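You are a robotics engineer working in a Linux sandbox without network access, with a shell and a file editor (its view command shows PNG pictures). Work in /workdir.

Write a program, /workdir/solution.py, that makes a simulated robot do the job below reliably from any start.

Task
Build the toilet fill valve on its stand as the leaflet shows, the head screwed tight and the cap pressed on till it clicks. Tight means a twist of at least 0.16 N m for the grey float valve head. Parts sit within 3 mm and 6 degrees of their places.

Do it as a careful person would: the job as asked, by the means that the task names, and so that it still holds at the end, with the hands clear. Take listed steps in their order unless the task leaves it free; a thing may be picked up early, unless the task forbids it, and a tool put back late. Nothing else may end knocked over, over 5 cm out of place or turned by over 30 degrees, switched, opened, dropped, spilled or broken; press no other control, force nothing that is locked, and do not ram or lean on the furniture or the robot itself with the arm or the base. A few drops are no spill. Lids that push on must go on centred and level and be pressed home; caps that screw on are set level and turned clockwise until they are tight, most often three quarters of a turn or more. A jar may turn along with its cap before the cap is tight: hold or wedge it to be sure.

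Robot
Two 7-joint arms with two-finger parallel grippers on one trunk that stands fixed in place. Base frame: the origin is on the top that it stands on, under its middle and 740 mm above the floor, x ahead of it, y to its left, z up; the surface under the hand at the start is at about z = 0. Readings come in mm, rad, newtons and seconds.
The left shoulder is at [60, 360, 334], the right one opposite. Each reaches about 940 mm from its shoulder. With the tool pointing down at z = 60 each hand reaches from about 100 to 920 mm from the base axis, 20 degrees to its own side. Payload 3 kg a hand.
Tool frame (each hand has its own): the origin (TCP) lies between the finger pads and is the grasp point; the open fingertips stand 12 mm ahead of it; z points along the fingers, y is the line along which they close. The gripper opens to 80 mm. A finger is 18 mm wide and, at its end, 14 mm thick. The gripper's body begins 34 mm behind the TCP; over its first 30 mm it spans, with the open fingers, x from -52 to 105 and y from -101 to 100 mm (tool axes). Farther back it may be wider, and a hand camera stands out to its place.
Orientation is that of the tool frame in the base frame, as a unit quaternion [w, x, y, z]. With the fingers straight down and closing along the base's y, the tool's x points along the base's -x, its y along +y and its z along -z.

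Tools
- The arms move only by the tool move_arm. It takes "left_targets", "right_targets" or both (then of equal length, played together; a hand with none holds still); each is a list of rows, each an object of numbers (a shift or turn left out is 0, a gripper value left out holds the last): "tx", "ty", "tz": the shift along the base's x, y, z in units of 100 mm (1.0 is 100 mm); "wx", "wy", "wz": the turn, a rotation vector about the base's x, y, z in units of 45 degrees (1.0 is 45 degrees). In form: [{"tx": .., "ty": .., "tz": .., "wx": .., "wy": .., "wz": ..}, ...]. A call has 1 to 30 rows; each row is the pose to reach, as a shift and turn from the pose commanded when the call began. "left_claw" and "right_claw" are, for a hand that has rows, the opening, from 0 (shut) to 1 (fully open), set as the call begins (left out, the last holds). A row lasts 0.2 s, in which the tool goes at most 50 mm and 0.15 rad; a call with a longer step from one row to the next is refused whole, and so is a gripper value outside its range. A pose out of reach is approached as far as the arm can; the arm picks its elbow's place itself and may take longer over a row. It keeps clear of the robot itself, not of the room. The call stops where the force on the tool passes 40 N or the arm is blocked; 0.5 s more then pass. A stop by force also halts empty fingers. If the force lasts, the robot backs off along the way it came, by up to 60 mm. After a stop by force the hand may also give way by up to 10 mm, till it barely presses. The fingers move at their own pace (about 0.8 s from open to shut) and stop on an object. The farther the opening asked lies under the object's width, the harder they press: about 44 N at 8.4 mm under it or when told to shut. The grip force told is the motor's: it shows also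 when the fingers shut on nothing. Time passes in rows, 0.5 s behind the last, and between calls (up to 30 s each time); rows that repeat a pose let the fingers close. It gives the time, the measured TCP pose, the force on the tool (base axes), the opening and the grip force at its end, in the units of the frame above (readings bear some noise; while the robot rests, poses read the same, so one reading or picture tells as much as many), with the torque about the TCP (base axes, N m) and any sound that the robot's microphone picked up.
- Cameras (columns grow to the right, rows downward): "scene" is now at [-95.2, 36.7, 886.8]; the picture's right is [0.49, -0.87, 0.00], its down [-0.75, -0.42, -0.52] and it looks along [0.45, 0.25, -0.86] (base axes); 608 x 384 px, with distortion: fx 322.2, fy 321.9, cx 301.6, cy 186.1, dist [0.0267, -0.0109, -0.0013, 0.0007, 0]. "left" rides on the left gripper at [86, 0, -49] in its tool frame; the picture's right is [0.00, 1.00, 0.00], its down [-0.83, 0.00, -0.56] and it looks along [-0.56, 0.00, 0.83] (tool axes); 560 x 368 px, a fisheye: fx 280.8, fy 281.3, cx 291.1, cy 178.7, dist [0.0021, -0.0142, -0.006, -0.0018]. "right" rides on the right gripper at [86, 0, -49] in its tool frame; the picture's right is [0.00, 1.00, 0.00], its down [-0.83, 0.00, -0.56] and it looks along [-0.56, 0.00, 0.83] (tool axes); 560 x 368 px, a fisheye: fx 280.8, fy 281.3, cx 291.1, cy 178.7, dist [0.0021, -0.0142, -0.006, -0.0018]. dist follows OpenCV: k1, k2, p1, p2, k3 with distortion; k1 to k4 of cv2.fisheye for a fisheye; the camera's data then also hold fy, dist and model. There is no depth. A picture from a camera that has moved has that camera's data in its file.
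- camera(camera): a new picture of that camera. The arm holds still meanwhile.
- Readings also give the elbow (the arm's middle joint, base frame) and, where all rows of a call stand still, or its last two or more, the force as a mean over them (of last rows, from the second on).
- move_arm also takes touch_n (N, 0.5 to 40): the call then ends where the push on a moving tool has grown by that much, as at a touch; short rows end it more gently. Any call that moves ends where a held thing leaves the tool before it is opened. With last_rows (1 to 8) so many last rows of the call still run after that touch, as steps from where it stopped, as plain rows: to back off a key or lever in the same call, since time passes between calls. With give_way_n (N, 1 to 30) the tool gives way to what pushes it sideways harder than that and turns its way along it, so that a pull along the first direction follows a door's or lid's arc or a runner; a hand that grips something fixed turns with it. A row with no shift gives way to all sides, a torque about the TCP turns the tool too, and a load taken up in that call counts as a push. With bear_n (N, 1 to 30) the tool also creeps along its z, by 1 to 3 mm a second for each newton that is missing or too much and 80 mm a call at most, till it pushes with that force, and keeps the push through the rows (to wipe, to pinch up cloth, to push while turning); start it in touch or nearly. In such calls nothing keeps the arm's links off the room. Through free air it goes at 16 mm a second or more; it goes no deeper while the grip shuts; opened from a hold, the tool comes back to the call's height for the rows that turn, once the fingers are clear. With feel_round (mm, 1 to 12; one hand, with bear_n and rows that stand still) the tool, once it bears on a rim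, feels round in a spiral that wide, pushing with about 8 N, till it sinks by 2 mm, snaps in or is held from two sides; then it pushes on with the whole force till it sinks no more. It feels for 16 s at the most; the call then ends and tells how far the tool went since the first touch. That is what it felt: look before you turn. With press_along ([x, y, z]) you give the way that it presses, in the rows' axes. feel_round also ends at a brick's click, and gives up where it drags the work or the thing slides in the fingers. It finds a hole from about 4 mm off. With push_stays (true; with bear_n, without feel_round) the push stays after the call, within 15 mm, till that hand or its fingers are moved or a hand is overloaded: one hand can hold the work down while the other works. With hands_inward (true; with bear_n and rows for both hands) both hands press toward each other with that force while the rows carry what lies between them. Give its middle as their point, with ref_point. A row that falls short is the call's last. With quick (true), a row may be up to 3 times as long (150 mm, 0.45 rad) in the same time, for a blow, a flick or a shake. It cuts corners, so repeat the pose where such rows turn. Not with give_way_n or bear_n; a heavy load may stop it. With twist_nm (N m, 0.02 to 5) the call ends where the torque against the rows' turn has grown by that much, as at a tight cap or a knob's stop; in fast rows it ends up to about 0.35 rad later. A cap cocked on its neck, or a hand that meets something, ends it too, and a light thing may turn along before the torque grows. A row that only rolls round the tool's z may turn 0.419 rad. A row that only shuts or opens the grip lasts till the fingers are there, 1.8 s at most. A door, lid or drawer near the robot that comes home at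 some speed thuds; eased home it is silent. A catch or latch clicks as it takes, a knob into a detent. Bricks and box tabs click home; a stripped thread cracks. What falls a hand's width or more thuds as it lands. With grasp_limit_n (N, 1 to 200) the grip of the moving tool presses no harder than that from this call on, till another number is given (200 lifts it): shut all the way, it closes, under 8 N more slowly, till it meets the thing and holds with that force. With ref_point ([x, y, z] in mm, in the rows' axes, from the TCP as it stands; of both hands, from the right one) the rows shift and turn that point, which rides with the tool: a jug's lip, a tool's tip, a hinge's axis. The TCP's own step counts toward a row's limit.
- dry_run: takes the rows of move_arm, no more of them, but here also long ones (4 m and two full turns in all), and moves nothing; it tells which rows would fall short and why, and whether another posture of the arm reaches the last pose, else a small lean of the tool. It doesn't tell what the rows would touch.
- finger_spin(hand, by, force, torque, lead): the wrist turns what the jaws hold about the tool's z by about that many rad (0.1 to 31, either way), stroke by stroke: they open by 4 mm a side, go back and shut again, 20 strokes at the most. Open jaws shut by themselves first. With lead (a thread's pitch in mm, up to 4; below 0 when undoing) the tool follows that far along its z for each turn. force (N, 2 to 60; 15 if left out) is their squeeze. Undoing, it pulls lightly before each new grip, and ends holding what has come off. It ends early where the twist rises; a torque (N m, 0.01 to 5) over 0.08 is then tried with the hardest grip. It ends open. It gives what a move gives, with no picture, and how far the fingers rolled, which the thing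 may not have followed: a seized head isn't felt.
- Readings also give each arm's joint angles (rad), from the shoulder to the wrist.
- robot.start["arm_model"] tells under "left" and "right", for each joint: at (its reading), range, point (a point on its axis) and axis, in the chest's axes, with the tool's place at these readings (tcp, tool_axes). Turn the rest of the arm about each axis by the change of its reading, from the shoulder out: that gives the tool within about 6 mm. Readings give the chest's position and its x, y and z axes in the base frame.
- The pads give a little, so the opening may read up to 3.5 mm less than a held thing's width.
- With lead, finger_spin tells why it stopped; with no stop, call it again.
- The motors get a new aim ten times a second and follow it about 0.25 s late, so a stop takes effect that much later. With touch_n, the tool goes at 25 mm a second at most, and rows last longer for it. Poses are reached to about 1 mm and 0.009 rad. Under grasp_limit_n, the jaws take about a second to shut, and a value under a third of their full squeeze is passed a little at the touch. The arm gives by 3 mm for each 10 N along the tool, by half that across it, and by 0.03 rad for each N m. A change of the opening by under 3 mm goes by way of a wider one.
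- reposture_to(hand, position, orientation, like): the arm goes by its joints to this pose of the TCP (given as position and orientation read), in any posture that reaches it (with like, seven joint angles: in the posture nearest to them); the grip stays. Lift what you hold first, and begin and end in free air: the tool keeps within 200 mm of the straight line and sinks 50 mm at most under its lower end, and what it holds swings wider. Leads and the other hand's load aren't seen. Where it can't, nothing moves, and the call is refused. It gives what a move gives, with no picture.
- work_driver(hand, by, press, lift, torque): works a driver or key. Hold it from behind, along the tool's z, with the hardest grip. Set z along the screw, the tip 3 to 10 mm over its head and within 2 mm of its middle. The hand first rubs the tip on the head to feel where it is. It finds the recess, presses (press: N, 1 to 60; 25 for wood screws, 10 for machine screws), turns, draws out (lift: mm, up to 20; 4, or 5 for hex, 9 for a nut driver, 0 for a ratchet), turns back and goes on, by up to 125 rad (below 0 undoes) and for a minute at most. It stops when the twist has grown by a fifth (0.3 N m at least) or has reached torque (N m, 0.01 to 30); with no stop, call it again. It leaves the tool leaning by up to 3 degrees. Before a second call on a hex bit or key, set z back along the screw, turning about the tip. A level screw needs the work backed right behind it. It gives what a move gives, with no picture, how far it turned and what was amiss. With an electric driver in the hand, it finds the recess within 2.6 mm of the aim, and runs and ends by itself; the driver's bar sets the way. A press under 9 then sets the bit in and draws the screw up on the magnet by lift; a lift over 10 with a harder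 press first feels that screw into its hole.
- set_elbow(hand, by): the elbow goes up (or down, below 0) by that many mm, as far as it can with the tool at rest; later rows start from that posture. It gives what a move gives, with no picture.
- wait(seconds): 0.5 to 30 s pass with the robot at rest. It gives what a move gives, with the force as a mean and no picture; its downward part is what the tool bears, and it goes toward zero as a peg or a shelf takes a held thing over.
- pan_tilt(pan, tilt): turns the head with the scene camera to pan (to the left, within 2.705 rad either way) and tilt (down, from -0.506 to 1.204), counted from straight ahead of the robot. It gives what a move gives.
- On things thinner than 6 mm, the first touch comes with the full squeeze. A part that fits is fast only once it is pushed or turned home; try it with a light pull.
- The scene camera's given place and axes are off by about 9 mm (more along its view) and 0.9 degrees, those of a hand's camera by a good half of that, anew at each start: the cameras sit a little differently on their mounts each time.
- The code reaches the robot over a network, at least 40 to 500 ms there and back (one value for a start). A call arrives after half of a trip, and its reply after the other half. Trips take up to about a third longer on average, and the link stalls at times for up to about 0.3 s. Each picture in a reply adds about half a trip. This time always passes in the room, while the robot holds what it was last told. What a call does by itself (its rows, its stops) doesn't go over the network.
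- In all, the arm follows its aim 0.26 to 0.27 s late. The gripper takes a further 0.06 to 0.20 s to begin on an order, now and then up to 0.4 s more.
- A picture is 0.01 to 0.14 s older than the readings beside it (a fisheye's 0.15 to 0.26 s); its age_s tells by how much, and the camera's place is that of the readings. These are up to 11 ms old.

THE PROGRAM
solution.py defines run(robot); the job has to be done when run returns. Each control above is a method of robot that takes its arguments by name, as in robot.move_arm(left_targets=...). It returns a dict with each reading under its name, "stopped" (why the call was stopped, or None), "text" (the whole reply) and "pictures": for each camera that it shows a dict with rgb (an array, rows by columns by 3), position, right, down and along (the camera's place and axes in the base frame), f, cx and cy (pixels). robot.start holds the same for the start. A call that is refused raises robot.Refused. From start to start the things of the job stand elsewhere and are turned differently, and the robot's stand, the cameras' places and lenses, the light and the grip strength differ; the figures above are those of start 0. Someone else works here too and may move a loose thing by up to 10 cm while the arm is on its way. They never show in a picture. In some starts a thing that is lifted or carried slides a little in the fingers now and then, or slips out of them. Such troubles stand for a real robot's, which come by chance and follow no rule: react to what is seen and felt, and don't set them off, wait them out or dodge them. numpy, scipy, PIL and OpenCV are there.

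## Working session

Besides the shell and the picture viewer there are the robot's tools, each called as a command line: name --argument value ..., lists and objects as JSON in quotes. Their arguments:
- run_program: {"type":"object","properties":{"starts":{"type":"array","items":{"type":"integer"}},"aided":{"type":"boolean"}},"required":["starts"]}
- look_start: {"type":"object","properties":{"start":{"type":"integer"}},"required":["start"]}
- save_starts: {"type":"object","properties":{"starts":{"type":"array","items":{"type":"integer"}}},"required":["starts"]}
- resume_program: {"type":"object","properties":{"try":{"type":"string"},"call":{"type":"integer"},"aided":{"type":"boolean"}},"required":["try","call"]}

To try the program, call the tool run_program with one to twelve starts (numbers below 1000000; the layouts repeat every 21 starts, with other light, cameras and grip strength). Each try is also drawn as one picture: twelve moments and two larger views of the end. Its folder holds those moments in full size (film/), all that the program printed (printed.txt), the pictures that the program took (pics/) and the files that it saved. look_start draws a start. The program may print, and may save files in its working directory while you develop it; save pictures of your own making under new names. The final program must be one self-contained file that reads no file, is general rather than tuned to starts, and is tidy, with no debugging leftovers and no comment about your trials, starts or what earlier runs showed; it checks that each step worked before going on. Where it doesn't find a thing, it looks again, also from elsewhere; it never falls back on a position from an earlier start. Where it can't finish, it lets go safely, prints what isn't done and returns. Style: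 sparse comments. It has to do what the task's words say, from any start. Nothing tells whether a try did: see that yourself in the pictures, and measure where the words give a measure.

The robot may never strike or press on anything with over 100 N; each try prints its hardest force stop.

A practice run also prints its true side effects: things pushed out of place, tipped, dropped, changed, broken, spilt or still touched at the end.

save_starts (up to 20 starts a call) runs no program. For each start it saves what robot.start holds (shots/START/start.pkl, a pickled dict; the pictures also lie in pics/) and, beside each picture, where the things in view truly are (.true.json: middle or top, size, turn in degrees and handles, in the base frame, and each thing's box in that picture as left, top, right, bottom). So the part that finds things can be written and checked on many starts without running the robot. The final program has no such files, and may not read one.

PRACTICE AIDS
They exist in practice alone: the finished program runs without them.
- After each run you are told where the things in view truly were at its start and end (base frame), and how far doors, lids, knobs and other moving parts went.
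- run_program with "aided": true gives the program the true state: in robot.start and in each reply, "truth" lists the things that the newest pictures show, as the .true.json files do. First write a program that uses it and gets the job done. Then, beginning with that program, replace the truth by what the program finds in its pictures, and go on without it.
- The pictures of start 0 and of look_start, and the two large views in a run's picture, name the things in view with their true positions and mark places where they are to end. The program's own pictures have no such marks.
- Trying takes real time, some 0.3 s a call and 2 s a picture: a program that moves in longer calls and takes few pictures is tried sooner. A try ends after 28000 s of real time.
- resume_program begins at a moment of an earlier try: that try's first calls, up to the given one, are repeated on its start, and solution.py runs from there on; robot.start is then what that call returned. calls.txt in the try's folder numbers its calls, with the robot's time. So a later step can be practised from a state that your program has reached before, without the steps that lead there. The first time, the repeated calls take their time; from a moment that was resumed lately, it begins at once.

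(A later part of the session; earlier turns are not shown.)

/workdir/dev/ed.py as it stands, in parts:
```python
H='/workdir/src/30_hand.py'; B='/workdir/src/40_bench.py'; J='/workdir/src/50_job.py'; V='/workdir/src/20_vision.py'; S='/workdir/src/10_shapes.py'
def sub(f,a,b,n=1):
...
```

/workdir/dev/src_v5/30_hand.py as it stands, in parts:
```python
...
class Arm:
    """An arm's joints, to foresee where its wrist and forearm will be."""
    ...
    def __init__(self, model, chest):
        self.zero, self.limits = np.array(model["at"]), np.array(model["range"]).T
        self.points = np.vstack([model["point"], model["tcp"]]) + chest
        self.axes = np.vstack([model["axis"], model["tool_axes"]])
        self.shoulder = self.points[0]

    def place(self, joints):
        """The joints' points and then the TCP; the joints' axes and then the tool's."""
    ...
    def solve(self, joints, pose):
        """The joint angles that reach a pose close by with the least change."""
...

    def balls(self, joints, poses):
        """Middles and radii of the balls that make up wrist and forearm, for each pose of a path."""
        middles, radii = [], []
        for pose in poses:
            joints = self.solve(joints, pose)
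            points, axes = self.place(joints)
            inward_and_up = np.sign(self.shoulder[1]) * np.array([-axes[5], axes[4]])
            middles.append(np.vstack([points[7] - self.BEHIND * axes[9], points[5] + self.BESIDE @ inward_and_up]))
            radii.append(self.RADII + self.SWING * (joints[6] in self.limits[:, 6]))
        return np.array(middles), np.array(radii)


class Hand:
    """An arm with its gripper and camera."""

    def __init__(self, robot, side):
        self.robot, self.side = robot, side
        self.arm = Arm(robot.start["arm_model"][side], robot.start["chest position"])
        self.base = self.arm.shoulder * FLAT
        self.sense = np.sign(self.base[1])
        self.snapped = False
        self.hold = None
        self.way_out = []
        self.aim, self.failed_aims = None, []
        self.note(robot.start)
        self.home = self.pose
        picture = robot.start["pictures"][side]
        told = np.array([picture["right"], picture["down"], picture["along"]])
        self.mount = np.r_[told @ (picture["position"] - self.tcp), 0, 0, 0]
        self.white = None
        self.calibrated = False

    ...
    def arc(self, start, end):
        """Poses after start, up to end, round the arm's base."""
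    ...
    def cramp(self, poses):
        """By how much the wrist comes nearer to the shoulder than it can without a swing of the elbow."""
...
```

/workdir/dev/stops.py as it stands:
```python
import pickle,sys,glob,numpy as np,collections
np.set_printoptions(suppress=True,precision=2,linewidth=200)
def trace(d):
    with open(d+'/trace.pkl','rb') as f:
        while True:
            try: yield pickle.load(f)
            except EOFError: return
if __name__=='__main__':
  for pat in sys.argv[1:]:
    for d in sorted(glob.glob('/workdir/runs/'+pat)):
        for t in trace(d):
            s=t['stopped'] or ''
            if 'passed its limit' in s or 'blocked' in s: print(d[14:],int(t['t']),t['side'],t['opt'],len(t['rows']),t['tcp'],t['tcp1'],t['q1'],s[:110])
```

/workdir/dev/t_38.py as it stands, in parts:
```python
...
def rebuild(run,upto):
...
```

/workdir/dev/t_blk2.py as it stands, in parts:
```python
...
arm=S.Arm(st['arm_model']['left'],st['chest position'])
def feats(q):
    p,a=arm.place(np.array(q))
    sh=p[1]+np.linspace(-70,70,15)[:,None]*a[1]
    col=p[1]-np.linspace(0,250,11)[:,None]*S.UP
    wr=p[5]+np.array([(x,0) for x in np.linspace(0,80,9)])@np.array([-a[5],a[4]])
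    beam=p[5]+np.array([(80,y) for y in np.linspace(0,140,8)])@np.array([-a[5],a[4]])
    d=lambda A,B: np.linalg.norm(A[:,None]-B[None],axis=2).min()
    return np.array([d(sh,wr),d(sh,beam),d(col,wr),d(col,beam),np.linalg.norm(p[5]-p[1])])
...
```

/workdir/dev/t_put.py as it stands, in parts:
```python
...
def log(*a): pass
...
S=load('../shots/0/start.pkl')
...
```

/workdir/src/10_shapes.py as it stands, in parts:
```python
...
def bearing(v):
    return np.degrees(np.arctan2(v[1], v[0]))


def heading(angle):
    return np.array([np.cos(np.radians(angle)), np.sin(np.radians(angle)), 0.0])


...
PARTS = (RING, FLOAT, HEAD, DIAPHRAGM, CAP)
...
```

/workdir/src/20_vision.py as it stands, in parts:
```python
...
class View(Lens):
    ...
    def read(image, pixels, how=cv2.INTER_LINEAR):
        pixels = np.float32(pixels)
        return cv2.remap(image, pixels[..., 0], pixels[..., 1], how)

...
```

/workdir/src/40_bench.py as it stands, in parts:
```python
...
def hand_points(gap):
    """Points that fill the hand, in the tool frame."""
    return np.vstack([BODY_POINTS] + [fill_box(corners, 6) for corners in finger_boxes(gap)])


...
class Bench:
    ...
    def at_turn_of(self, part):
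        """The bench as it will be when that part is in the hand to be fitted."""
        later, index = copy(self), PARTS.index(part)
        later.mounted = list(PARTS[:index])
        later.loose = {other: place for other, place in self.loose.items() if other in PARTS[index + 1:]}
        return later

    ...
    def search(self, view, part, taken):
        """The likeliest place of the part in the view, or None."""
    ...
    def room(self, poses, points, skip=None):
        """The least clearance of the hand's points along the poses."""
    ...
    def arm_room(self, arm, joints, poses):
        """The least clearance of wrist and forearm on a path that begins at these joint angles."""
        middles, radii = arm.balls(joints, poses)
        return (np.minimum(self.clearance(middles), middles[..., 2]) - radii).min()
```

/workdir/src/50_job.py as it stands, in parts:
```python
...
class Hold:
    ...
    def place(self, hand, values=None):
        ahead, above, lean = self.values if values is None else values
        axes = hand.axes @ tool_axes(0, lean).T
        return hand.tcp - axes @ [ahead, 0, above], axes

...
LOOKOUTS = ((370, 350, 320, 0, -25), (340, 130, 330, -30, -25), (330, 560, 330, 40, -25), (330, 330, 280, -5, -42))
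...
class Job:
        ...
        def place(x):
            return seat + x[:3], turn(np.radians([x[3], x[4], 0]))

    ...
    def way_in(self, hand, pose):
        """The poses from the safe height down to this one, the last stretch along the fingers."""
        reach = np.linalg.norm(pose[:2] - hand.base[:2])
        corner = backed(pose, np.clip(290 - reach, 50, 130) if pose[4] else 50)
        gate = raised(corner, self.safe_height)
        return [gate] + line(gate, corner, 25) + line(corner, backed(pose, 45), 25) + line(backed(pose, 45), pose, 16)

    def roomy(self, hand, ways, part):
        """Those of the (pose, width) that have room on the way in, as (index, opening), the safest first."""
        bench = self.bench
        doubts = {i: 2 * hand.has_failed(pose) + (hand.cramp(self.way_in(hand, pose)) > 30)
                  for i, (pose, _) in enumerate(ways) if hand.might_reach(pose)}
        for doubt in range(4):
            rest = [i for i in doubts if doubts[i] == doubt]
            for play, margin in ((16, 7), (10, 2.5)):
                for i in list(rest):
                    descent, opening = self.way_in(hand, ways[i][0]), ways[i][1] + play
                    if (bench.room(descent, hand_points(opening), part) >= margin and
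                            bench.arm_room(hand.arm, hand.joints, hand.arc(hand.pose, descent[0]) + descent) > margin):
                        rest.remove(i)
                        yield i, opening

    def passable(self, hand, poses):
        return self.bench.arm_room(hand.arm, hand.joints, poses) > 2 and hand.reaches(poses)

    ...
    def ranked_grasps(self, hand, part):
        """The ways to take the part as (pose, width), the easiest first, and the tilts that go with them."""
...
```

resume_program --try "049_start226" --call 21

```text
start 226: the program ran to its end; ended at 49 s after 18 calls; force stops 0; side effects: none; picture: runs/054_start226/film.png
truly, at the start (base frame, mm): yellow lock ring middle [201.0, 184.0, 7.0], turned -68.0 degrees; black float middle [377.0, 259.0, 22.0], turned -91.0 degrees; red diaphragm middle [286.0, 434.0, 10.0], turned -88.0 degrees; grey float valve head middle [372.0, 356.0, 19.0], turned -94.0 degrees; teal top cap middle [311.0, 516.0, 14.0], turned -61.0 degrees; fill valve leaflet middle [552.0, 331.0, 133.0], turned -97.0 degrees; mixer lever middle [249.0, -137.0, 128.0], turned -35.0 degrees; chrome dome middle [268.0, -110.0, 100.0], turned -35.0 degrees
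truly, at the end (base frame, mm): yellow lock ring middle [201.0, 184.0, 7.0], turned -68.0 degrees; black float middle [377.0, 259.0, 22.0], turned -91.0 degrees; red diaphragm middle [286.0, 434.0, 10.0], turned -88.0 degrees; grey float valve head middle [372.0, 356.0, 19.0], turned -94.0 degrees; teal top cap middle [311.0, 516.0, 14.0], turned -61.0 degrees; chrome dome middle [268.0, -110.0, 100.0], turned -35.0 degrees; mixer lever middle [249.0, -137.0, 128.0], turned -35.0 degrees; mixer leaflet middle [547.0, -240.0, 133.0], turned -90.0 degrees; new cartridge middle [357.0, -246.0, 33.0], turned -35.0 degrees; fill valve leaflet middle [552.0, 331.0, 133.0], turned -97.0 degrees; scrap tray middle [318.0, -365.0, 13.0], turned -90.0 degrees
[182.2, 157.2, 175.2] [0.749, -0.586, 0.675, 3.012, -0.103, 0.965, -0.846] [-0.9, 0.4, 0.1] None []
[182.6, 156.7, 164.8] [0.724, -0.545, 0.696, 3.016, -0.122, 0.923, -0.82] [0.4, 1.1, -0.3] None []
[182.3, 156.6, 154.7] [0.7, -0.504, 0.717, 3.019, -0.141, 0.883, -0.792] [-0.8, -0.3, -0.5] None []
[182.7, 156.7, 144.0] [0.667, -0.459, 0.742, 3.021, -0.169, 0.841, -0.759] [0.2, 0.2, 0.4] None []
[182.8, 156.9, 134.0] [0.632, -0.414, 0.766, 3.021, -0.202, 0.801, -0.723] [-0.4, 0.7, -0.6] None []
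[183.4, 156.4, 124.5] [0.59, -0.368, 0.794, 3.019, -0.244, 0.766, -0.682] [0.3, 0.7, 0.0] None []
[182.4, 156.7, 114.2] [0.545, -0.319, 0.827, 3.018, -0.297, 0.73, -0.634] [0.3, 0.3, 0.2] None []
[182.7, 156.7, 103.2] [0.478, -0.26, 0.866, 3.011, -0.374, 0.696, -0.569] [0.0, -0.3, -0.3] None []
[183.0, 156.6, 93.1] [0.41, -0.197, 0.902, 2.998, -0.464, 0.674, -0.494] [-0.2, 0.1, 0.7] None []
[182.8, 156.3, 83.2] [0.511, -0.103, 0.749, 2.978, -0.627, 0.682, -0.372] [-0.2, 0.2, -0.4] None []
[183.0, 156.1, 72.3] [0.476, -0.03, 0.749, 2.958, -0.737, 0.679, -0.284] [0.3, 0.0, -0.1] None []
[185.2, 160.1, 65.7] [0.459, 0.007, 0.735, 2.957, -0.81, 0.675, -0.236] [-0.1, 0.9, -0.1] None []
[187.4, 163.4, 58.2] [0.445, 0.054, 0.714, 2.946, -0.894, 0.677, -0.18] [-0.2, -0.1, -0.3] None []
[190.3, 166.4, 50.7] [0.436, 0.099, 0.688, 2.936, -0.974, 0.681, -0.129] [1.1, 0.1, -0.1] None []
[192.8, 169.9, 44.6] [0.431, 0.136, 0.663, 2.929, -1.04, 0.682, -0.086] [0.2, 0.4, 0.0] None []
[195.7, 173.7, 38.0] [0.428, 0.173, 0.635, 2.92, -1.105, 0.688, -0.047] [-0.2, 0.4, -0.5] None []
[197.8, 177.2, 31.8] [0.428, 0.204, 0.611, 2.913, -1.162, 0.691, -0.01] [0.2, -0.2, 0.0] None []
```

```bash
cd /workdir && cp dev/final_v2.py solution.py; cat runs/054_start226/printed.txt
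```

```text
[182.2, 157.2, 175.2] [0.749, -0.586, 0.675, 3.012, -0.103, 0.965, -0.846] [-0.9, 0.4, 0.1] None []
[182.6, 156.7, 164.8] [0.724, -0.545, 0.696, 3.016, -0.122, 0.923, -0.82] [0.4, 1.1, -0.3] None []
[182.3, 156.6, 154.7] [0.7, -0.504, 0.717, 3.019, -0.141, 0.883, -0.792] [-0.8, -0.3, -0.5] None []
[182.7, 156.7, 144.0] [0.667, -0.459, 0.742, 3.021, -0.169, 0.841, -0.759] [0.2, 0.2, 0.4] None []
[182.8, 156.9, 134.0] [0.632, -0.414, 0.766, 3.021, -0.202, 0.801, -0.723] [-0.4, 0.7, -0.6] None []
[183.4, 156.4, 124.5] [0.59, -0.368, 0.794, 3.019, -0.244, 0.766, -0.682] [0.3, 0.7, 0.0] None []
[182.4, 156.7, 114.2] [0.545, -0.319, 0.827, 3.018, -0.297, 0.73, -0.634] [0.3, 0.3, 0.2] None []
[182.7, 156.7, 103.2] [0.478, -0.26, 0.866, 3.011, -0.374, 0.696, -0.569] [0.0, -0.3, -0.3] None []
[183.0, 156.6, 93.1] [0.41, -0.197, 0.902, 2.998, -0.464, 0.674, -0.494] [-0.2, 0.1, 0.7] None []
[182.8, 156.3, 83.2] [0.511, -0.103, 0.749, 2.978, -0.627, 0.682, -0.372] [-0.2, 0.2, -0.4] None []
[183.0, 156.1, 72.3] [0.476, -0.03, 0.749, 2.958, -0.737, 0.679, -0.284] [0.3, 0.0, -0.1] None []
[185.2, 160.1, 65.7] [0.459, 0.007, 0.735, 2.957, -0.81, 0.675, -0.236] [-0.1, 0.9, -0.1] None []
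[187.4, 163.4, 58.2] [0.445, 0.054, 0.714, 2.946, -0.894, 0.677, -0.18] [-0.2, -0.1, -0.3] None []
[190.3, 166.4, 50.7] [0.436, 0.099, 0.688, 2.936, -0.974, 0.681, -0.129] [1.1, 0.1, -0.1] None []
[192.8, 169.9, 44.6] [0.431, 0.136, 0.663, 2.929, -1.04, 0.682, -0.086] [0.2, 0.4, 0.0] None []
[195.7, 173.7, 38.0] [0.428, 0.173, 0.635, 2.92, -1.105, 0.688, -0.047] [-0.2, 0.4, -0.5] None []
[197.8, 177.2, 31.8] [0.428, 0.204, 0.611, 2.913, -1.162, 0.691, -0.01] [0.2, -0.2, 0.0] None []
```

```bash
cd /workdir && cat > solution.py <<'E'
import numpy as np
from scipy.spatial.transform import Rotation
def show(tag, r):
    print(tag, r["left_position"], r["left_joint angles"], r["left_wrist_force"], r["stopped"], [l[:150] for l in r["text"].split("\n") if "body" in l or "short" in l])
def run(robot):
    r = robot.wait(seconds=0.5)
    q0, p0, o0 = r["left_joint angles"], r["left_position"], r["left_orientation"]
    for n in (20, 14, 10, 7, 5):
        r = robot.move_arm(left_targets=[{"tz": -1.135 * (i + 1) / n} for i in range(n)])
        show(n, r)
        d = (p0[2] - r["left_position"][2]) / 100
        r = robot.move_arm(left_targets=[{"tz": d * (i + 1) / 12} for i in range(12)])
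        r = robot.reposture_to(hand="left", position=list(p0), orientation=list(o0), like=list(q0))
        show("back", r)
E
```

```text
(no output)
```

resume_program --try "049_start226" --call 21

```text
start 226: the program ran to its end; ended at 72 s after 16 calls; force stops 0; side effects: none; picture: runs/055_start226/film.png
truly, at the start (base frame, mm): yellow lock ring middle [201.0, 184.0, 7.0], turned -68.0 degrees; black float middle [377.0, 259.0, 22.0], turned -91.0 degrees; red diaphragm middle [286.0, 434.0, 10.0], turned -88.0 degrees; grey float valve head middle [372.0, 356.0, 19.0], turned -94.0 degrees; teal top cap middle [311.0, 516.0, 14.0], turned -61.0 degrees; fill valve leaflet middle [552.0, 331.0, 133.0], turned -97.0 degrees; mixer lever middle [249.0, -137.0, 128.0], turned -35.0 degrees; chrome dome middle [268.0, -110.0, 100.0], turned -35.0 degrees
truly, at the end (base frame, mm): yellow lock ring middle [201.0, 184.0, 7.0], turned -68.0 degrees; black float middle [377.0, 259.0, 22.0], turned -91.0 degrees; red diaphragm middle [286.0, 434.0, 10.0], turned -88.0 degrees; grey float valve head middle [372.0, 356.0, 19.0], turned -94.0 degrees; teal top cap middle [311.0, 516.0, 14.0], turned -61.0 degrees; chrome dome middle [268.0, -110.0, 100.0], turned -35.0 degrees; mixer lever middle [249.0, -137.0, 128.0], turned -35.0 degrees; mixer leaflet middle [547.0, -240.0, 133.0], turned -90.0 degrees; new cartridge middle [357.0, -246.0, 33.0], turned -35.0 degrees; scrap tray middle [318.0, -365.0, 13.0], turned -90.0 degrees; fill valve leaflet middle [552.0, 331.0, 133.0], turned -97.0 degrees
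20 [182.9, 155.9, 72.1] [0.958, -0.021, 0.262, 2.957, -0.756, 0.689, -0.269] [-0.9, 0.4, 0.1] None []
back [182.8, 156.3, 185.7] [0.757, -0.62, 0.663, 3.0, -0.094, 1.007, -0.874] [-1.2, 0.5, 1.0] None []
14 [182.5, 156.6, 72.2] [0.709, -0.023, 0.515, 2.957, -0.745, 0.688, -0.278] [0.7, -0.4, -1.4] None []
back [183.1, 156.5, 185.5] [0.754, -0.62, 0.667, 3.002, -0.091, 1.005, -0.876] [0.6, 0.9, -0.5] None []
10 [182.7, 156.8, 72.8] [0.71, -0.028, 0.517, 2.958, -0.738, 0.689, -0.284] [-0.3, 0.4, 0.1] None []
back [183.1, 156.9, 185.7] [0.756, -0.62, 0.665, 3.0, -0.091, 1.005, -0.876] [-0.7, 0.0, 0.7] None []
7 [183.2, 156.3, 72.3] [0.702, -0.023, 0.52, 2.955, -0.747, 0.689, -0.278] [-0.1, 0.8, 0.6] None []
back [182.6, 156.5, 185.5] [0.756, -0.62, 0.667, 3.0, -0.091, 1.005, -0.876] [-0.2, 1.1, 0.0] None []
5 [183.2, 155.9, 71.3] [0.7, -0.016, 0.522, 2.953, -0.754, 0.689, -0.271] [-0.6, 0.9, 0.2] None []
back [182.7, 157.1, 185.4] [0.756, -0.623, 0.667, 3.002, -0.089, 1.005, -0.878] [0.3, -0.5, -0.6] None []
```

```bash
cd /workdir && cp dev/final_v2.py solution.py
```

```text
(no output)
```

```bash
cd /workdir && cat dev/t_hem.py | head -60; cat dev/layouts.py | head -30; for d in runs/*; do [ -f $d/p6.pkl ] && echo -n "${d#runs/} "; done; nproc
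```

```text
from t_38 import *
import os, lib
from multiprocessing import Pool
runs=sorted(os.path.basename(os.path.dirname(f)) for f in glob.glob('../runs/03[0-9]*/log.txt'))
def choice(job,part):
    h=job.left; ways,t=job.ranked_grasps(h,part)
    for i,o in job.roomy(h,ways,part): return np.round(ways[i][0][3:]).tolist(),o-ways[i][1]
def work(run):
    out=[]
    txt=open(f'../runs/{run}/log.txt').read()
    k=int(re.search(r'p(\d+)\] survey',txt).group(1)); job=rebuild(run,k); B=job.bench; h=job.left
    goal=np.array(LOOKOUTS[0],float)
    for pose in h.arc(h.pose,goal): h.joints=h.arm.solve(h.joints,pose)
    h.pose=goal; B.mounted=[RING]; del B.loose[RING]
    for part in PARTS[2:]:
        t=time.time()
        if part in B.loose and not job.within_grasp(part,B.loose[part]):
            t=time.time()-t; now=choice(job,part); job.bench=B.at_turn_of(part); job.bench.loose[part]=B.loose[part]
            out.append((int(run.split('start')[1])%21,part.name,B.loose[part].spot.round().tolist(),'now',now,'later',choice(job,part),round(t,1))); job.bench=B
    return out
lay={int(r.split('start')[1])%21:r for r in runs if 'survey' in open(f'../runs/{r}/log.txt').read()}
with Pool(2) as P:
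    for o in P.map(work,[lay[k] for k in sorted(lay)]):
        for x in o: print(*x)
import json,glob,numpy as np
def layout(s):
    things={}
    for f in glob.glob(f'/workdir/shots/{s}/pics/*.true.json'):
        for t in json.load(open(f))['things']: things[t['name']]=t
    out=[]
    for k in ('lock ring','black float','valve head','diaphragm','top cap'):
        t=[v for n,v in things.items() if k in n]
        out.append(np.array(t[0]['centre'][:2]) if t else None)
    return out
if __name__=='__main__':
  for s in range(20):
    print(f'{s:2d}',' | '.join('-'*21 if p is None else f"{p[0]:4.0f},{p[1]:4.0f} r{np.linalg.norm(p-[60,360]):3.0f} s{np.linalg.norm(p-[288,180]):3.0f}" for p in layout(s)))
014_start0 015_start0 016_start0 016_start1 016_start2 016_start3 016_start4 016_start5 016_start6 016_start7 020_start1 020_start3 020_start4 020_start5 022_start2 022_start3 022_start5 022_start7 022_start8 022_start9 023_start0 023_start1 023_start11 023_start12 023_start13 023_start15 023_start16 023_start18 023_start19 023_start4 023_start6 023_start8 025_start1 025_start11 025_start14 025_start17 025_start2 025_start6 025_start8 025_start9 027_start0 027_start1 027_start10 027_start13 027_start16 027_start19 028_start0 028_start10 028_start13 029_start0 029_start1 029_start10 029_start13 029_start16 030_start0 030_start10 030_start13 030_start16 030_start2 030_start4 031_start21 031_start22 031_start23 031_start24 031_start25 031_start26 031_start27 031_start28 031_start29 031_start31 031_start32 031_start33 033_start30 033_start34 033_start35 033_start36 033_start38 033_start39 033_start40 033_start42 033_start43 033_start44 033_start45 033_start46 035_start52 035_start56 038_start59 038_start60 038_start64 038_start65 038_start66 038_start67 038_start68 038_start69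 038_start70 038_start72 038_start73 038_start77 039_start58 039_start61 039_start62 039_start63 039_start71 039_start74 039_start75 039_start76 039_start78 039_start87 039_start91 039_start94 044_start107 044_start108 044_start129 044_start150 044_start85 044_start86 044_start87 044_start93 047_start79 047_start80 047_start81 047_start82 047_start83 047_start84 050_start226 2
```

```bash
cd /workdir && cat dev/t_38.py | head -40; cat dev/lib.py | head -20; cp -r src dev/src_v6; cat > dev/t_fold.py <<'E'
import sys,glob,os,numpy as np
sys.path.insert(0,'/workdir/dev')
from stops import trace
from t_blk2 import feats,arm,S
from scipy.spatial.transform import Rotation
# least forearm-shoulder gap foreseen along each logged call, by run
import collections
worst={}
for d in sorted(glob.glob('/workdir/runs/0[345]*')):
    if not os.path.exists(d+'/trace.pkl'): continue
    if not any(k in d for k in ('038_','039_','044_','047_','050_')): continue
    out=[]
    for t in trace(d):
        if t['side']!='left' or len(t['rows'])<2: continue
        if min(feats(t['q0'])[0],feats(t['q1'])[0])>175: continue
        q=t['q0']; m=feats(q)[0]
        for r in t['rows']:
            p=t['tcp']+100*np.array([r.get(k,0) for k in('tx','ty','tz')]); R=Rotation.from_rotvec(np.pi/4*np.array([r.get(k,0) for k in('wx','wy','wz')])).as_matrix()@t['R']
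            yaw=S.bearing(R[:,1])-90; pose=np.r_[p,yaw,np.degrees(np.arctan2(R[:,2]@S.heading(yaw),-R[2,2]))]
            q=arm.solve(q,pose); m=min(m,feats(q)[0])
        if m<152: out.append((int(t['t']),int(m),'B' if 'blocked' in (t['stopped'] or '') else ''))
    print(d[14:],len(out),sorted(out,key=lambda o:o[1])[:4])
q=np.array([0.763, -0.621, 0.66, 3.004, -0.096, 1.002, -0.871]); R=Rotation.from_quat([0.856, 0.436, 0.248,-0.125]).as_matrix()
yaw=S.bearing(R[:,1])-90; pit=np.degrees(np.arctan2(R[:,2]@S.heading(yaw),-R[2,2])); print(yaw,pit)
for z in (163,140,117,95,72):
    q=arm.solve(q,np.r_[182.7,156.7,z,yaw,pit]); print(z,q,feats(q))
E
python3 dev/t_fold.py
```

```text
from t_put import *
import re
def rebuild(run,upto):
    job=Job(Fake()); B=job.bench; n=0
    for l in open(f'../runs/{run}/log.txt'):
        m=re.match(r'\[\d+s p(\d+)\] (\w+)',l)
        if not m: continue
        k=int(m.group(1))
        if k>upto: break
        if m.group(2)=='calibrate' and 'left' in l: B.stand=np.array(l.split('[')[3].split(']')[0].split(),float)
        if m.group(2)=='survey':
            names=re.findall(r"\('(....)'",l)
            while n<4 and PARTS[n].name[-4:] not in names and not (n==2 and 'loat' not in names and any('head' in x for x in open(f'../runs/{run}/log.txt') if 'survey' in x and int(re.match(r'\[\d+s p(\d+)',x).group(1))>k)): n+=1
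            B.mounted=list(PARTS[:n])
            for p in PARTS[:n]: B.loose.pop(p,None)
            B.survey(pv(f'../runs/{run}/p{k}.pkl'),PARTS[n:])
    return job
def trace(run):
    tr=[]
    with open(f'../runs/{run}/trace.pkl','rb') as f:
        while True:
            try: tr.append(pickle.load(f))
            except EOFError: return tr
def chart(B):
    return np.dstack([np.clip(B.inside*2+128,0,255)*(B.inside>0),(B.beside==0)*255,B.seen_free*160]).astype(np.uint8)[::-1,::-1]
if __name__=='__main__':
    run='033_start38'; job=rebuild(run,40); B=job.bench; h=job.left
    t=[t for t in trace(run) if t['stopped'] and 'forearm' in t['stopped']][0]
    print(t['tcp'],t['q0'],t['tcp1'],t['q1'],len(t['rows']))
    P,A=h.arm.place(t['q1']); print(P)
    inward=np.array([-A[5],A[4]]); mid=np.vstack([P[7]-h.arm.BEHIND*A[9],P[5]+h.arm.BESIDE@inward])
    for m,r in zip(mid,h.arm.RADII): print(m,B.clearance(m[None])[0]-r,under(m,B.inside))
    a=chart(B); b=chart(rebuild('033_start39',6).bench); c=chart(rebuild('033_start39',45).bench)
    cv2.imwrite('/workdir/pics/m.png',np.hstack([a,b,c]))
import glob, sys, pickle
src = ''.join(open(f).read() for f in sorted(glob.glob('/workdir/src/*.py')))
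exec(compile(src, 'src', 'exec'))
def load(f): return pickle.load(open(f, 'rb'))
def mount0(d):
    A = np.array([d['pic'][k] for k in ('right', 'down', 'along')]).T
    return np.r_[(d['pic']['position'] - d['p']) @ A, 0, 0, 0]
def view(f, mount=None, white=None, gap=80):
    d = load(f); v = View(d['pic'], d['p'], d['R'], d.get('gap', gap), mount0(d) if mount is None else mount, white); v.d = d
    return v
def draw(v, groups, origin, axes, size=300, half=None, tag=''):
    uv = np.vstack([v.project(origin + g[0] @ axes.T) for g in groups]); o = np.concatenate([g[2] for g in groups])
    c = (uv.min(0) + uv.max(0)) / 2; half = half or np.ptp(uv, axis=0).max() * 0.62; s = size / 2 / half
    M = np.array([[-s, 0, size / 2 + s * c[0]], [0, -s, size / 2 + s * c[1]]])
    im = cv2.warpAffine(v.rgb[..., ::-1], M, (size, size), flags=cv2.INTER_CUBIC)
    im = np.uint8(np.clip(255 * (np.clip(im, 0, 255) / max(60, np.percentile(im, 95))) ** 0.8, 0, 255))
    ok = v.read(v.clear, uv[None])[0] > 0.5
    for p, oo, k in zip(uv @ M[:, :2].T + M[:, 2], o, ok):
        if k: cv2.circle(im, tuple(np.int32(p * 16)), 10, (255, 0, 255) if oo else (255, 255, 0), -1, cv2.LINE_AA, 4)
    cv2.putText(im, tag, (2, 12), 0, 0.42, (0, 255, 255), 1)
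038_start59 0 []
038_start60 2 [(48, 147, ''), (328, 149, '')]
038_start64 3 [(77, 127, ''), (83, 136, ''), (85, 149, '')]
038_start65 0 []
038_start66 3 [(349, 147, ''), (360, 150, ''), (353, 151, '')]
038_start67 0 []
038_start68 0 []
038_start69 3 [(136, 117, ''), (36, 147, ''), (48, 148, '')]
038_start70 0 []
038_start72 0 []
038_start73 3 [(435, 140, ''), (437, 140, ''), (47, 148, '')]
038_start77 0 []
039_start58 1 [(45, 148, '')]
039_start61 0 []
039_start62 0 []
039_start63 0 []
039_start71 4 [(493, 136, ''), (500, 141, ''), (497, 142, ''), (491, 149, '')]
039_start74 0 []
039_start75 4 [(38, 147, ''), (43, 148, ''), (40, 150, ''), (97, 151, '')]
039_start76 3 [(129, 112, ''), (126, 149, ''), (124, 151, '')]
039_start78 1 [(373, 146, '')]
039_start87 0 []
039_start91 0 []
039_start94 1 [(468, 114, '')]
044_start107 3 [(113, 147, ''), (108, 151, ''), (111, 151, '')]
044_start108 3 [(99, 146, ''), (111, 150, ''), (104, 151, '')]
044_start129 3 [(93, 146, ''), (103, 148, ''), (97, 151, '')]
044_start150 3 [(93, 146, ''), (104, 149, ''), (97, 150, '')]
044_start85 3 [(137, 147, ''), (127, 148, ''), (131, 150, '')]
044_start86 5 [(95, 137, ''), (107, 140, ''), (100, 144, ''), (102, 144, '')]
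044_start87 3 [(149, 146, ''), (97, 149, ''), (162, 150, '')]
044_start93 0 []
047_start79 8 [(37, 128, ''), (47, 148, ''), (744, 148, ''), (742, 149, '')]
047_start80 48 [(2075, 116, ''), (227, 119, ''), (1994, 120, ''), (711, 121, '')]
047_start81 15 [(720, 121, ''), (135, 125, ''), (1083, 134, ''), (1074, 136, '')]
047_start82 10 [(1283, 115, ''), (891, 133, ''), (965, 136, ''), (962, 137, '')]
047_start83 50 [(319, 103, ''), (551, 107, ''), (1629, 117, ''), (902, 121, '')]
047_start84 9 [(221, 104, ''), (605, 110, ''), (595, 124, ''), (399, 126, '')]
050_start226 3 [(32, 132, ''), (43, 144, ''), (37, 147, '')]
-126.05371505210258 -32.24895830223122
163 [ 0.72 -0.54  0.7   3.02 -0.13  0.92 -0.82] [168.93 151.47 218.07 209.66 219.51]
140 [ 0.65 -0.44  0.76  3.02 -0.18  0.83 -0.75] [161.21 143.1  214.67 203.85 217.66]
117 [ 0.55 -0.34  0.83  3.02 -0.28  0.74 -0.66] [153.03 133.92 210.4  197.33 218.84]
95 [ 0.41 -0.22  0.92  3.   -0.43  0.68 -0.52] [144.26 123.42 201.61 189.15 224.03]
72 [ 0.22 -0.04  1.01  2.96 -0.72  0.67 -0.3 ] [135.77 111.66 190.96 178.23 237.1 ]
```

```bash
cd /workdir && cat > dev/t_fold2.py <<'E'
import sys,glob,os,re,numpy as np
sys.path.insert(0,'/workdir/dev')
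from stops import trace
from t_blk2 import feats,arm,S
from scipy.spatial.transform import Rotation
def topose(p,R):
    yaw=S.bearing(R[:,1])-90; return np.r_[p,yaw,np.degrees(np.arctan2(R[:,2]@S.heading(yaw),-R[2,2]))]
n=0
for pat in sys.argv[1:]:
  for d in sorted(glob.glob('/workdir/runs/'+pat)):
    if not os.path.exists(d+'/trace.pkl'): continue
    n+=1
    L=[(int(m.group(1)),m.group(2)) for m in (re.match(r'\[(\d+)s p\d+\] (.*)',l) for l in open(d+'/log.txt')) if m]
    for t in trace(d):
        if t['side']!='left': continue
        q=t['q0']; m=feats(q)[0]
        for r in t['rows']:
            p=t['tcp']+100*np.array([r.get(k,0) for k in('tx','ty','tz')]); R=Rotation.from_rotvec(np.pi/4*np.array([r.get(k,0) for k in('wx','wy','wz')])).as_matrix()@t['R']
            pose=topose(p,R); q=arm.solve(q,pose); m=min(m,feats(q)[0])
        if m<141 and len(t['rows'])>1: print(d[14:],int(t['t']),int(m),topose(t['tcp'],t['R']).round().astype(int),'->',pose.round().astype(int),[l for s,l in L if s>t['t']+1][:1][0][:28] if L[-1][0]>t['t']+1 else '', (t['stopped'] or '')[:40])
print(n,'runs')
E
python3 dev/t_fold2.py '038*' '039*' '044*' '050*'
```

```text
038_start64 77 127 [287 181 154  42   0] -> [ 288  180  155 -118    0] inspect lock ring [ 0.19 -0. 
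038_start64 83 136 [ 287  180  156 -119    0] -> [ 287  180  185 -119    0] inspect lock ring [ 0.19 -0. 
038_start69 136 117 [ 341  389  185 -131   12] -> [337 381 185  35   1] over left [332.56 379.98  35 
038_start73 435 140 [304 452  60  21  -8] -> [304 452  60  21  -8] survey (' cap', [300.0, 451. 
038_start73 437 140 [304 452  60  21  -8] -> [306 453 222  21  -8] survey (' cap', [300.0, 451. 
039_start71 493 136 [253 359  34   0 -24] -> [249 359  22   0 -24] grip 11.1 [0.1 0.4 0.1] [-0. 
039_start76 129 112 [ 338  310  185 -117   12] -> [333 301 185  33   0] over left [328.79 301.66  35 
039_start94 468 114 [304 470 223 -83  12] -> [305 468  79 -83  12] over left [302.09 457.27  35 
044_start86 95 137 [167 179 186 -91 -40] -> [169 234  57 -91 -40] near [169.28 262.86] 0 0 0.7 
044_start86 107 140 [169 263  29 -92 -40] -> [168 179 185 -91 -40] over left [290.81 553.36  23 
050_start226 32 132 [ 192  159  185 -111  -24] -> [ 194  167   59 -111  -24] near [201.12 184.19] 0 0 0.5 
33 runs
```

```bash
cd /workdir && python3 - <<'E'
import re
p='src/30_hand.py'; s=open(p).read()
old=s[s.index("    def balls(self, joints, poses):"):s.index("class Hand:")]
new='''    def postures(self, joints, poses):
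        """The joint angles, points and axes at each pose of a path that begins at these joint angles."""
        for pose in poses:
            joints = self.solve(joints, pose)
            yield joints, *self.place(joints)

    def balls(self, joints, poses):
        """Middles and radii of the balls that make up wrist and forearm, for each pose of a path."""
        middles, radii = [], []
        for angles, points, axes in self.postures(joints, poses):
            inward_and_up = self.sense * np.array([-axes[5], axes[4]])
            middles.append(np.vstack([points[7] - self.BEHIND * axes[9], points[5] + self.BESIDE @ inward_and_up]))
            radii.append(self.RADII + self.SWING * (angles[6] in self.limits[:, 6]))
        return np.array(middles), np.array(radii)

    def folds(self, joints, poses):
        """Whether the side of the wrist comes so near the shoulder on a path that the elbow has to dodge."""
        for _, points, axes in self.postures(joints, poses):
            side = points[5] - 80 * self.sense * axes[5] - self.shoulder
            if np.linalg.norm(side - axes[1] * np.clip(side @ axes[1], -70, 70)) < 144:
                return True
        return False


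'''
s=s.replace(old,new)
s=s.replace("        self.shoulder = self.points[0]\n","        self.shoulder = self.points[0]\n        self.sense = np.sign(self.shoulder[1])\n")
s=s.replace("        self.sense = np.sign(self.base[1])\n","        self.sense = self.arm.sense\n")
open(p,'w').write(s)
p='src/50_job.py'; s=open(p).read()
old=s[s.index("                    if (bench.room(descent, hand_points(opening), part) >= margin and"):s.index("    def passable(")]
new='''                    if bench.room(descent, hand_points(opening), part) < margin:
                        continue
                    path = hand.arc(hand.pose, descent[0]) + descent
                    if bench.arm_room(hand.arm, hand.joints, path) > margin:
                        rest.remove(i)
                        if not doubt and hand.arm.folds(hand.joints, path):
                            doubts[i] = 1
                        else:
                            yield i, opening

'''
s=s.replace(old,new); open(p,'w').write(s)
E
diff -r dev/src_v6 src | head -80
cat > dev/t_fold3.py <<'E'
from t_38 import *
import os, lib
from multiprocessing import Pool
runs=sorted(os.path.basename(os.path.dirname(f)) for f in glob.glob('../runs/03[0-9]*/log.txt'))+['050_start226']
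real=Arm.folds
def choice(job,part,on):
    Arm.folds=real if on else (lambda *a: False)
    h=job.left; ways,t=job.ranked_grasps(h,part); out=[]
    for i,o in job.roomy(h,ways,part):
        out.append((np.round(ways[i][0][3:]).astype(int).tolist(),int(o-ways[i][1])))
        if len(out)==3: break
    return out
def work(run):
    out=[]
    txt=open(f'../runs/{run}/log.txt').read()
    k=int(re.search(r'p(\d+)\] survey',txt).group(1)); job=rebuild(run,k); B=job.bench; h=job.left
    goal=np.array(LOOKOUTS[0],float)
    for pose in h.arc(h.pose,goal): h.joints=h.arm.solve(h.joints,pose)
    h.pose=goal
    for part in PARTS:
        if part in B.loose:
            job.bench=B.at_turn_of(part); job.bench.loose[part]=B.loose[part]
            a=choice(job,part,0); t=time.time(); b=choice(job,part,1); t=time.time()-t
            if a!=b: out.append((int(run.split('start')[1])%21,part.name,B.loose[part].spot.round().tolist(),a,'->',b,round(t,1)))
            job.bench=B
    return out
lay={int(r.split('start')[1])%21:r for r in runs if 'survey' in open(f'../runs/{r}/log.txt').read()}
print(len(lay))
with Pool(2) as P:
    for o in P.map(work,[lay[k] for k in sorted(lay)]):
        for x in o: print(*x)
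E
cd dev && OMP_NUM_THREADS=1 timeout 550 python3 t_fold3.py
```

```text
diff -r dev/src_v6/30_hand.py src/30_hand.py
37a38
>         self.sense = np.sign(self.shoulder[1])
60a62,67
>     def postures(self, joints, poses):
>         """The joint angles, points and axes at each pose of a path that begins at these joint angles."""
>         for pose in poses:
>             joints = self.solve(joints, pose)
>             yield joints, *self.place(joints)
> 
64,67c71,72
<         for pose in poses:
<             joints = self.solve(joints, pose)
<             points, axes = self.place(joints)
<             inward_and_up = np.sign(self.shoulder[1]) * np.array([-axes[5], axes[4]])
---
>         for angles, points, axes in self.postures(joints, poses):
>             inward_and_up = self.sense * np.array([-axes[5], axes[4]])
69c74
<             radii.append(self.RADII + self.SWING * (joints[6] in self.limits[:, 6]))
---
>             radii.append(self.RADII + self.SWING * (angles[6] in self.limits[:, 6]))
71a77,84
>     def folds(self, joints, poses):
>         """Whether the side of the wrist comes so near the shoulder on a path that the elbow has to dodge."""
>         for _, points, axes in self.postures(joints, poses):
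>             side = points[5] - 80 * self.sense * axes[5] - self.shoulder
>             if np.linalg.norm(side - axes[1] * np.clip(side @ axes[1], -70, 70)) < 144:
>                 return True
>         return False
> 
80c93
<         self.sense = np.sign(self.base[1])
---
>         self.sense = self.arm.sense
diff -r dev/src_v6/50_job.py src/50_job.py
256,257c256,259
<                     if (bench.room(descent, hand_points(opening), part) >= margin and
<                             bench.arm_room(hand.arm, hand.joints, hand.arc(hand.pose, descent[0]) + descent) > margin):
---
>                     if bench.room(descent, hand_points(opening), part) < margin:
>                         continue
>                     path = hand.arc(hand.pose, descent[0]) + descent
>                     if bench.arm_room(hand.arm, hand.joints, path) > margin:
259c261,264
<                         yield i, opening
---
>                         if not doubt and hand.arm.folds(hand.joints, path):
>                             doubts[i] = 1
>                         else:
>                             yield i, opening
21
4 lock ring [201.0, 282.0] [([16, -40], 16), ([16, -32], 16), ([-164, 33], 16)] -> [([16, -40], 16), ([16, -32], 16), ([16, -47], 16)] 1.1
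11 lock ring [300.0, 287.0] [([28, -24], 16), ([43, -24], 16), ([-47, -8], 16)] -> [([28, -24], 16), ([43, -24], 16), ([58, -24], 16)] 1.1
12 lock ring [199.0, 221.0] [([-45, -16], 16), ([-30, -16], 10), ([-60, -16], 10)] -> [([-45, -16], 16), ([-30, -16], 10), ([-120, -40], 10)] 1.2
20 diaphragm [267.0, 290.0] [([41, -24], 16), ([41, -32], 16), ([-139, 24], 16)] -> [([41, -24], 16), ([41, -32], 16), ([56, -32], 16)] 1.0
```

```bash
cd /workdir/dev && cat > t_fold4.py <<'E'
from t_38 import *
from t_blk2 import feats
import sys
run=sys.argv[1]; part=PARTS[int(sys.argv[2])]
txt=open(f'../runs/{run}/log.txt').read()
k=int(re.search(r'p(\d+)\] survey',txt).group(1)); job=rebuild(run,k); B=job.bench; h=job.left
t0=int(re.search(r'\[(\d+)s p\d+\] survey',txt).group(1))
tr=[t for t in trace(run) if t['t']>=t0-0.6 and t['side']=='left'][0]
h.joints=tr['q0']; h.pose=np.array(LOOKOUTS[0],float); print(tr['tcp'],h.joints)
ways,t=job.ranked_grasps(h,part)
for n,(i,o) in enumerate(job.roomy(h,ways,part)):
    d=job.way_in(h,ways[i][0]); path=h.arc(h.pose,d[0])+d
    print(i,ways[i][0],o-ways[i][1],'cramp',round(h.cramp(d)),'fold',round(min(feats(q)[0] for q,*_ in h.arm.postures(h.joints,path))),'room',round(B.room(d,hand_points(o),part),1))
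    if n>16: break
E
python3 t_fold4.py 050_start226 0
```

```text
[369.8 350.8 319.1] [-0.13 -0.45  0.14  2.51  0.06  1.51 -0.04]
23 [ 200.66  184.04   17.95 -111.33  -32.  ] 16 cramp 0 fold 159 room 7.7
49 [ 200.66  184.04   17.98 -111.33  -40.  ] 16 cramp 0 fold 189 room 7.7
66 [ 200.66  184.04   17.98 -141.33  -40.  ] 16 cramp 0 fold 145 room 9.4
79 [ 200.66  184.04   17.77 -111.33  -47.  ] 16 cramp 0 fold 213 room 7.5
141 [ 200.66  184.04   23.1  -111.33  -58.  ] 16 cramp 0 fold 249 room 7.8
42 [200.66 184.04  17.98 -96.33 -40.  ] 10 cramp 0 fold 210 room 3.1
58 [ 200.66  184.04   17.98 -126.33  -40.  ] 10 cramp 0 fold 159 room 10.7
69 [200.66 184.04  17.77 -96.33 -47.  ] 10 cramp 0 fold 236 room 7.7
90 [ 200.66  184.04   17.77 -126.33  -47.  ] 10 cramp 0 fold 183 room 5.4
104 [ 200.66  184.04   17.41 -111.33  -53.  ] 10 cramp 0 fold 234 room 6.3
14 [ 200.66  184.04   17.62 -111.33  -24.  ] 16 cramp 0 fold 131 room 7.1
32 [ 200.66  184.04   17.95 -126.33  -32.  ] 16 cramp 0 fold 130 room 9.6
75 [ 200.66  184.04   17.62 -126.33  -24.  ] 16 cramp 18 fold 137 room 8.4
123 [ 200.66  184.04   17.95 -141.33  -32.  ] 16 cramp 21 fold 118 room 12.8
143 [ 200.66  184.04   17.62 -141.33  -24.  ] 16 cramp 43 fold 86 room 12.2
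83 [ 200.66  184.04   16.61 -216.33   12.  ] 10 cramp 20 fold 107 room 4.1
86 [ 200.66  184.04   16.61 -201.33   12.  ] 10 cramp 25 fold 102 room 3.1
```

```bash
cd /workdir && python3 dev/final.py && cp solution.py dev/final_v3.py && python3 -c "import ast;ast.parse(open('solution.py').read())"
```

```text
unused: []
1452 lines; longest 120
```

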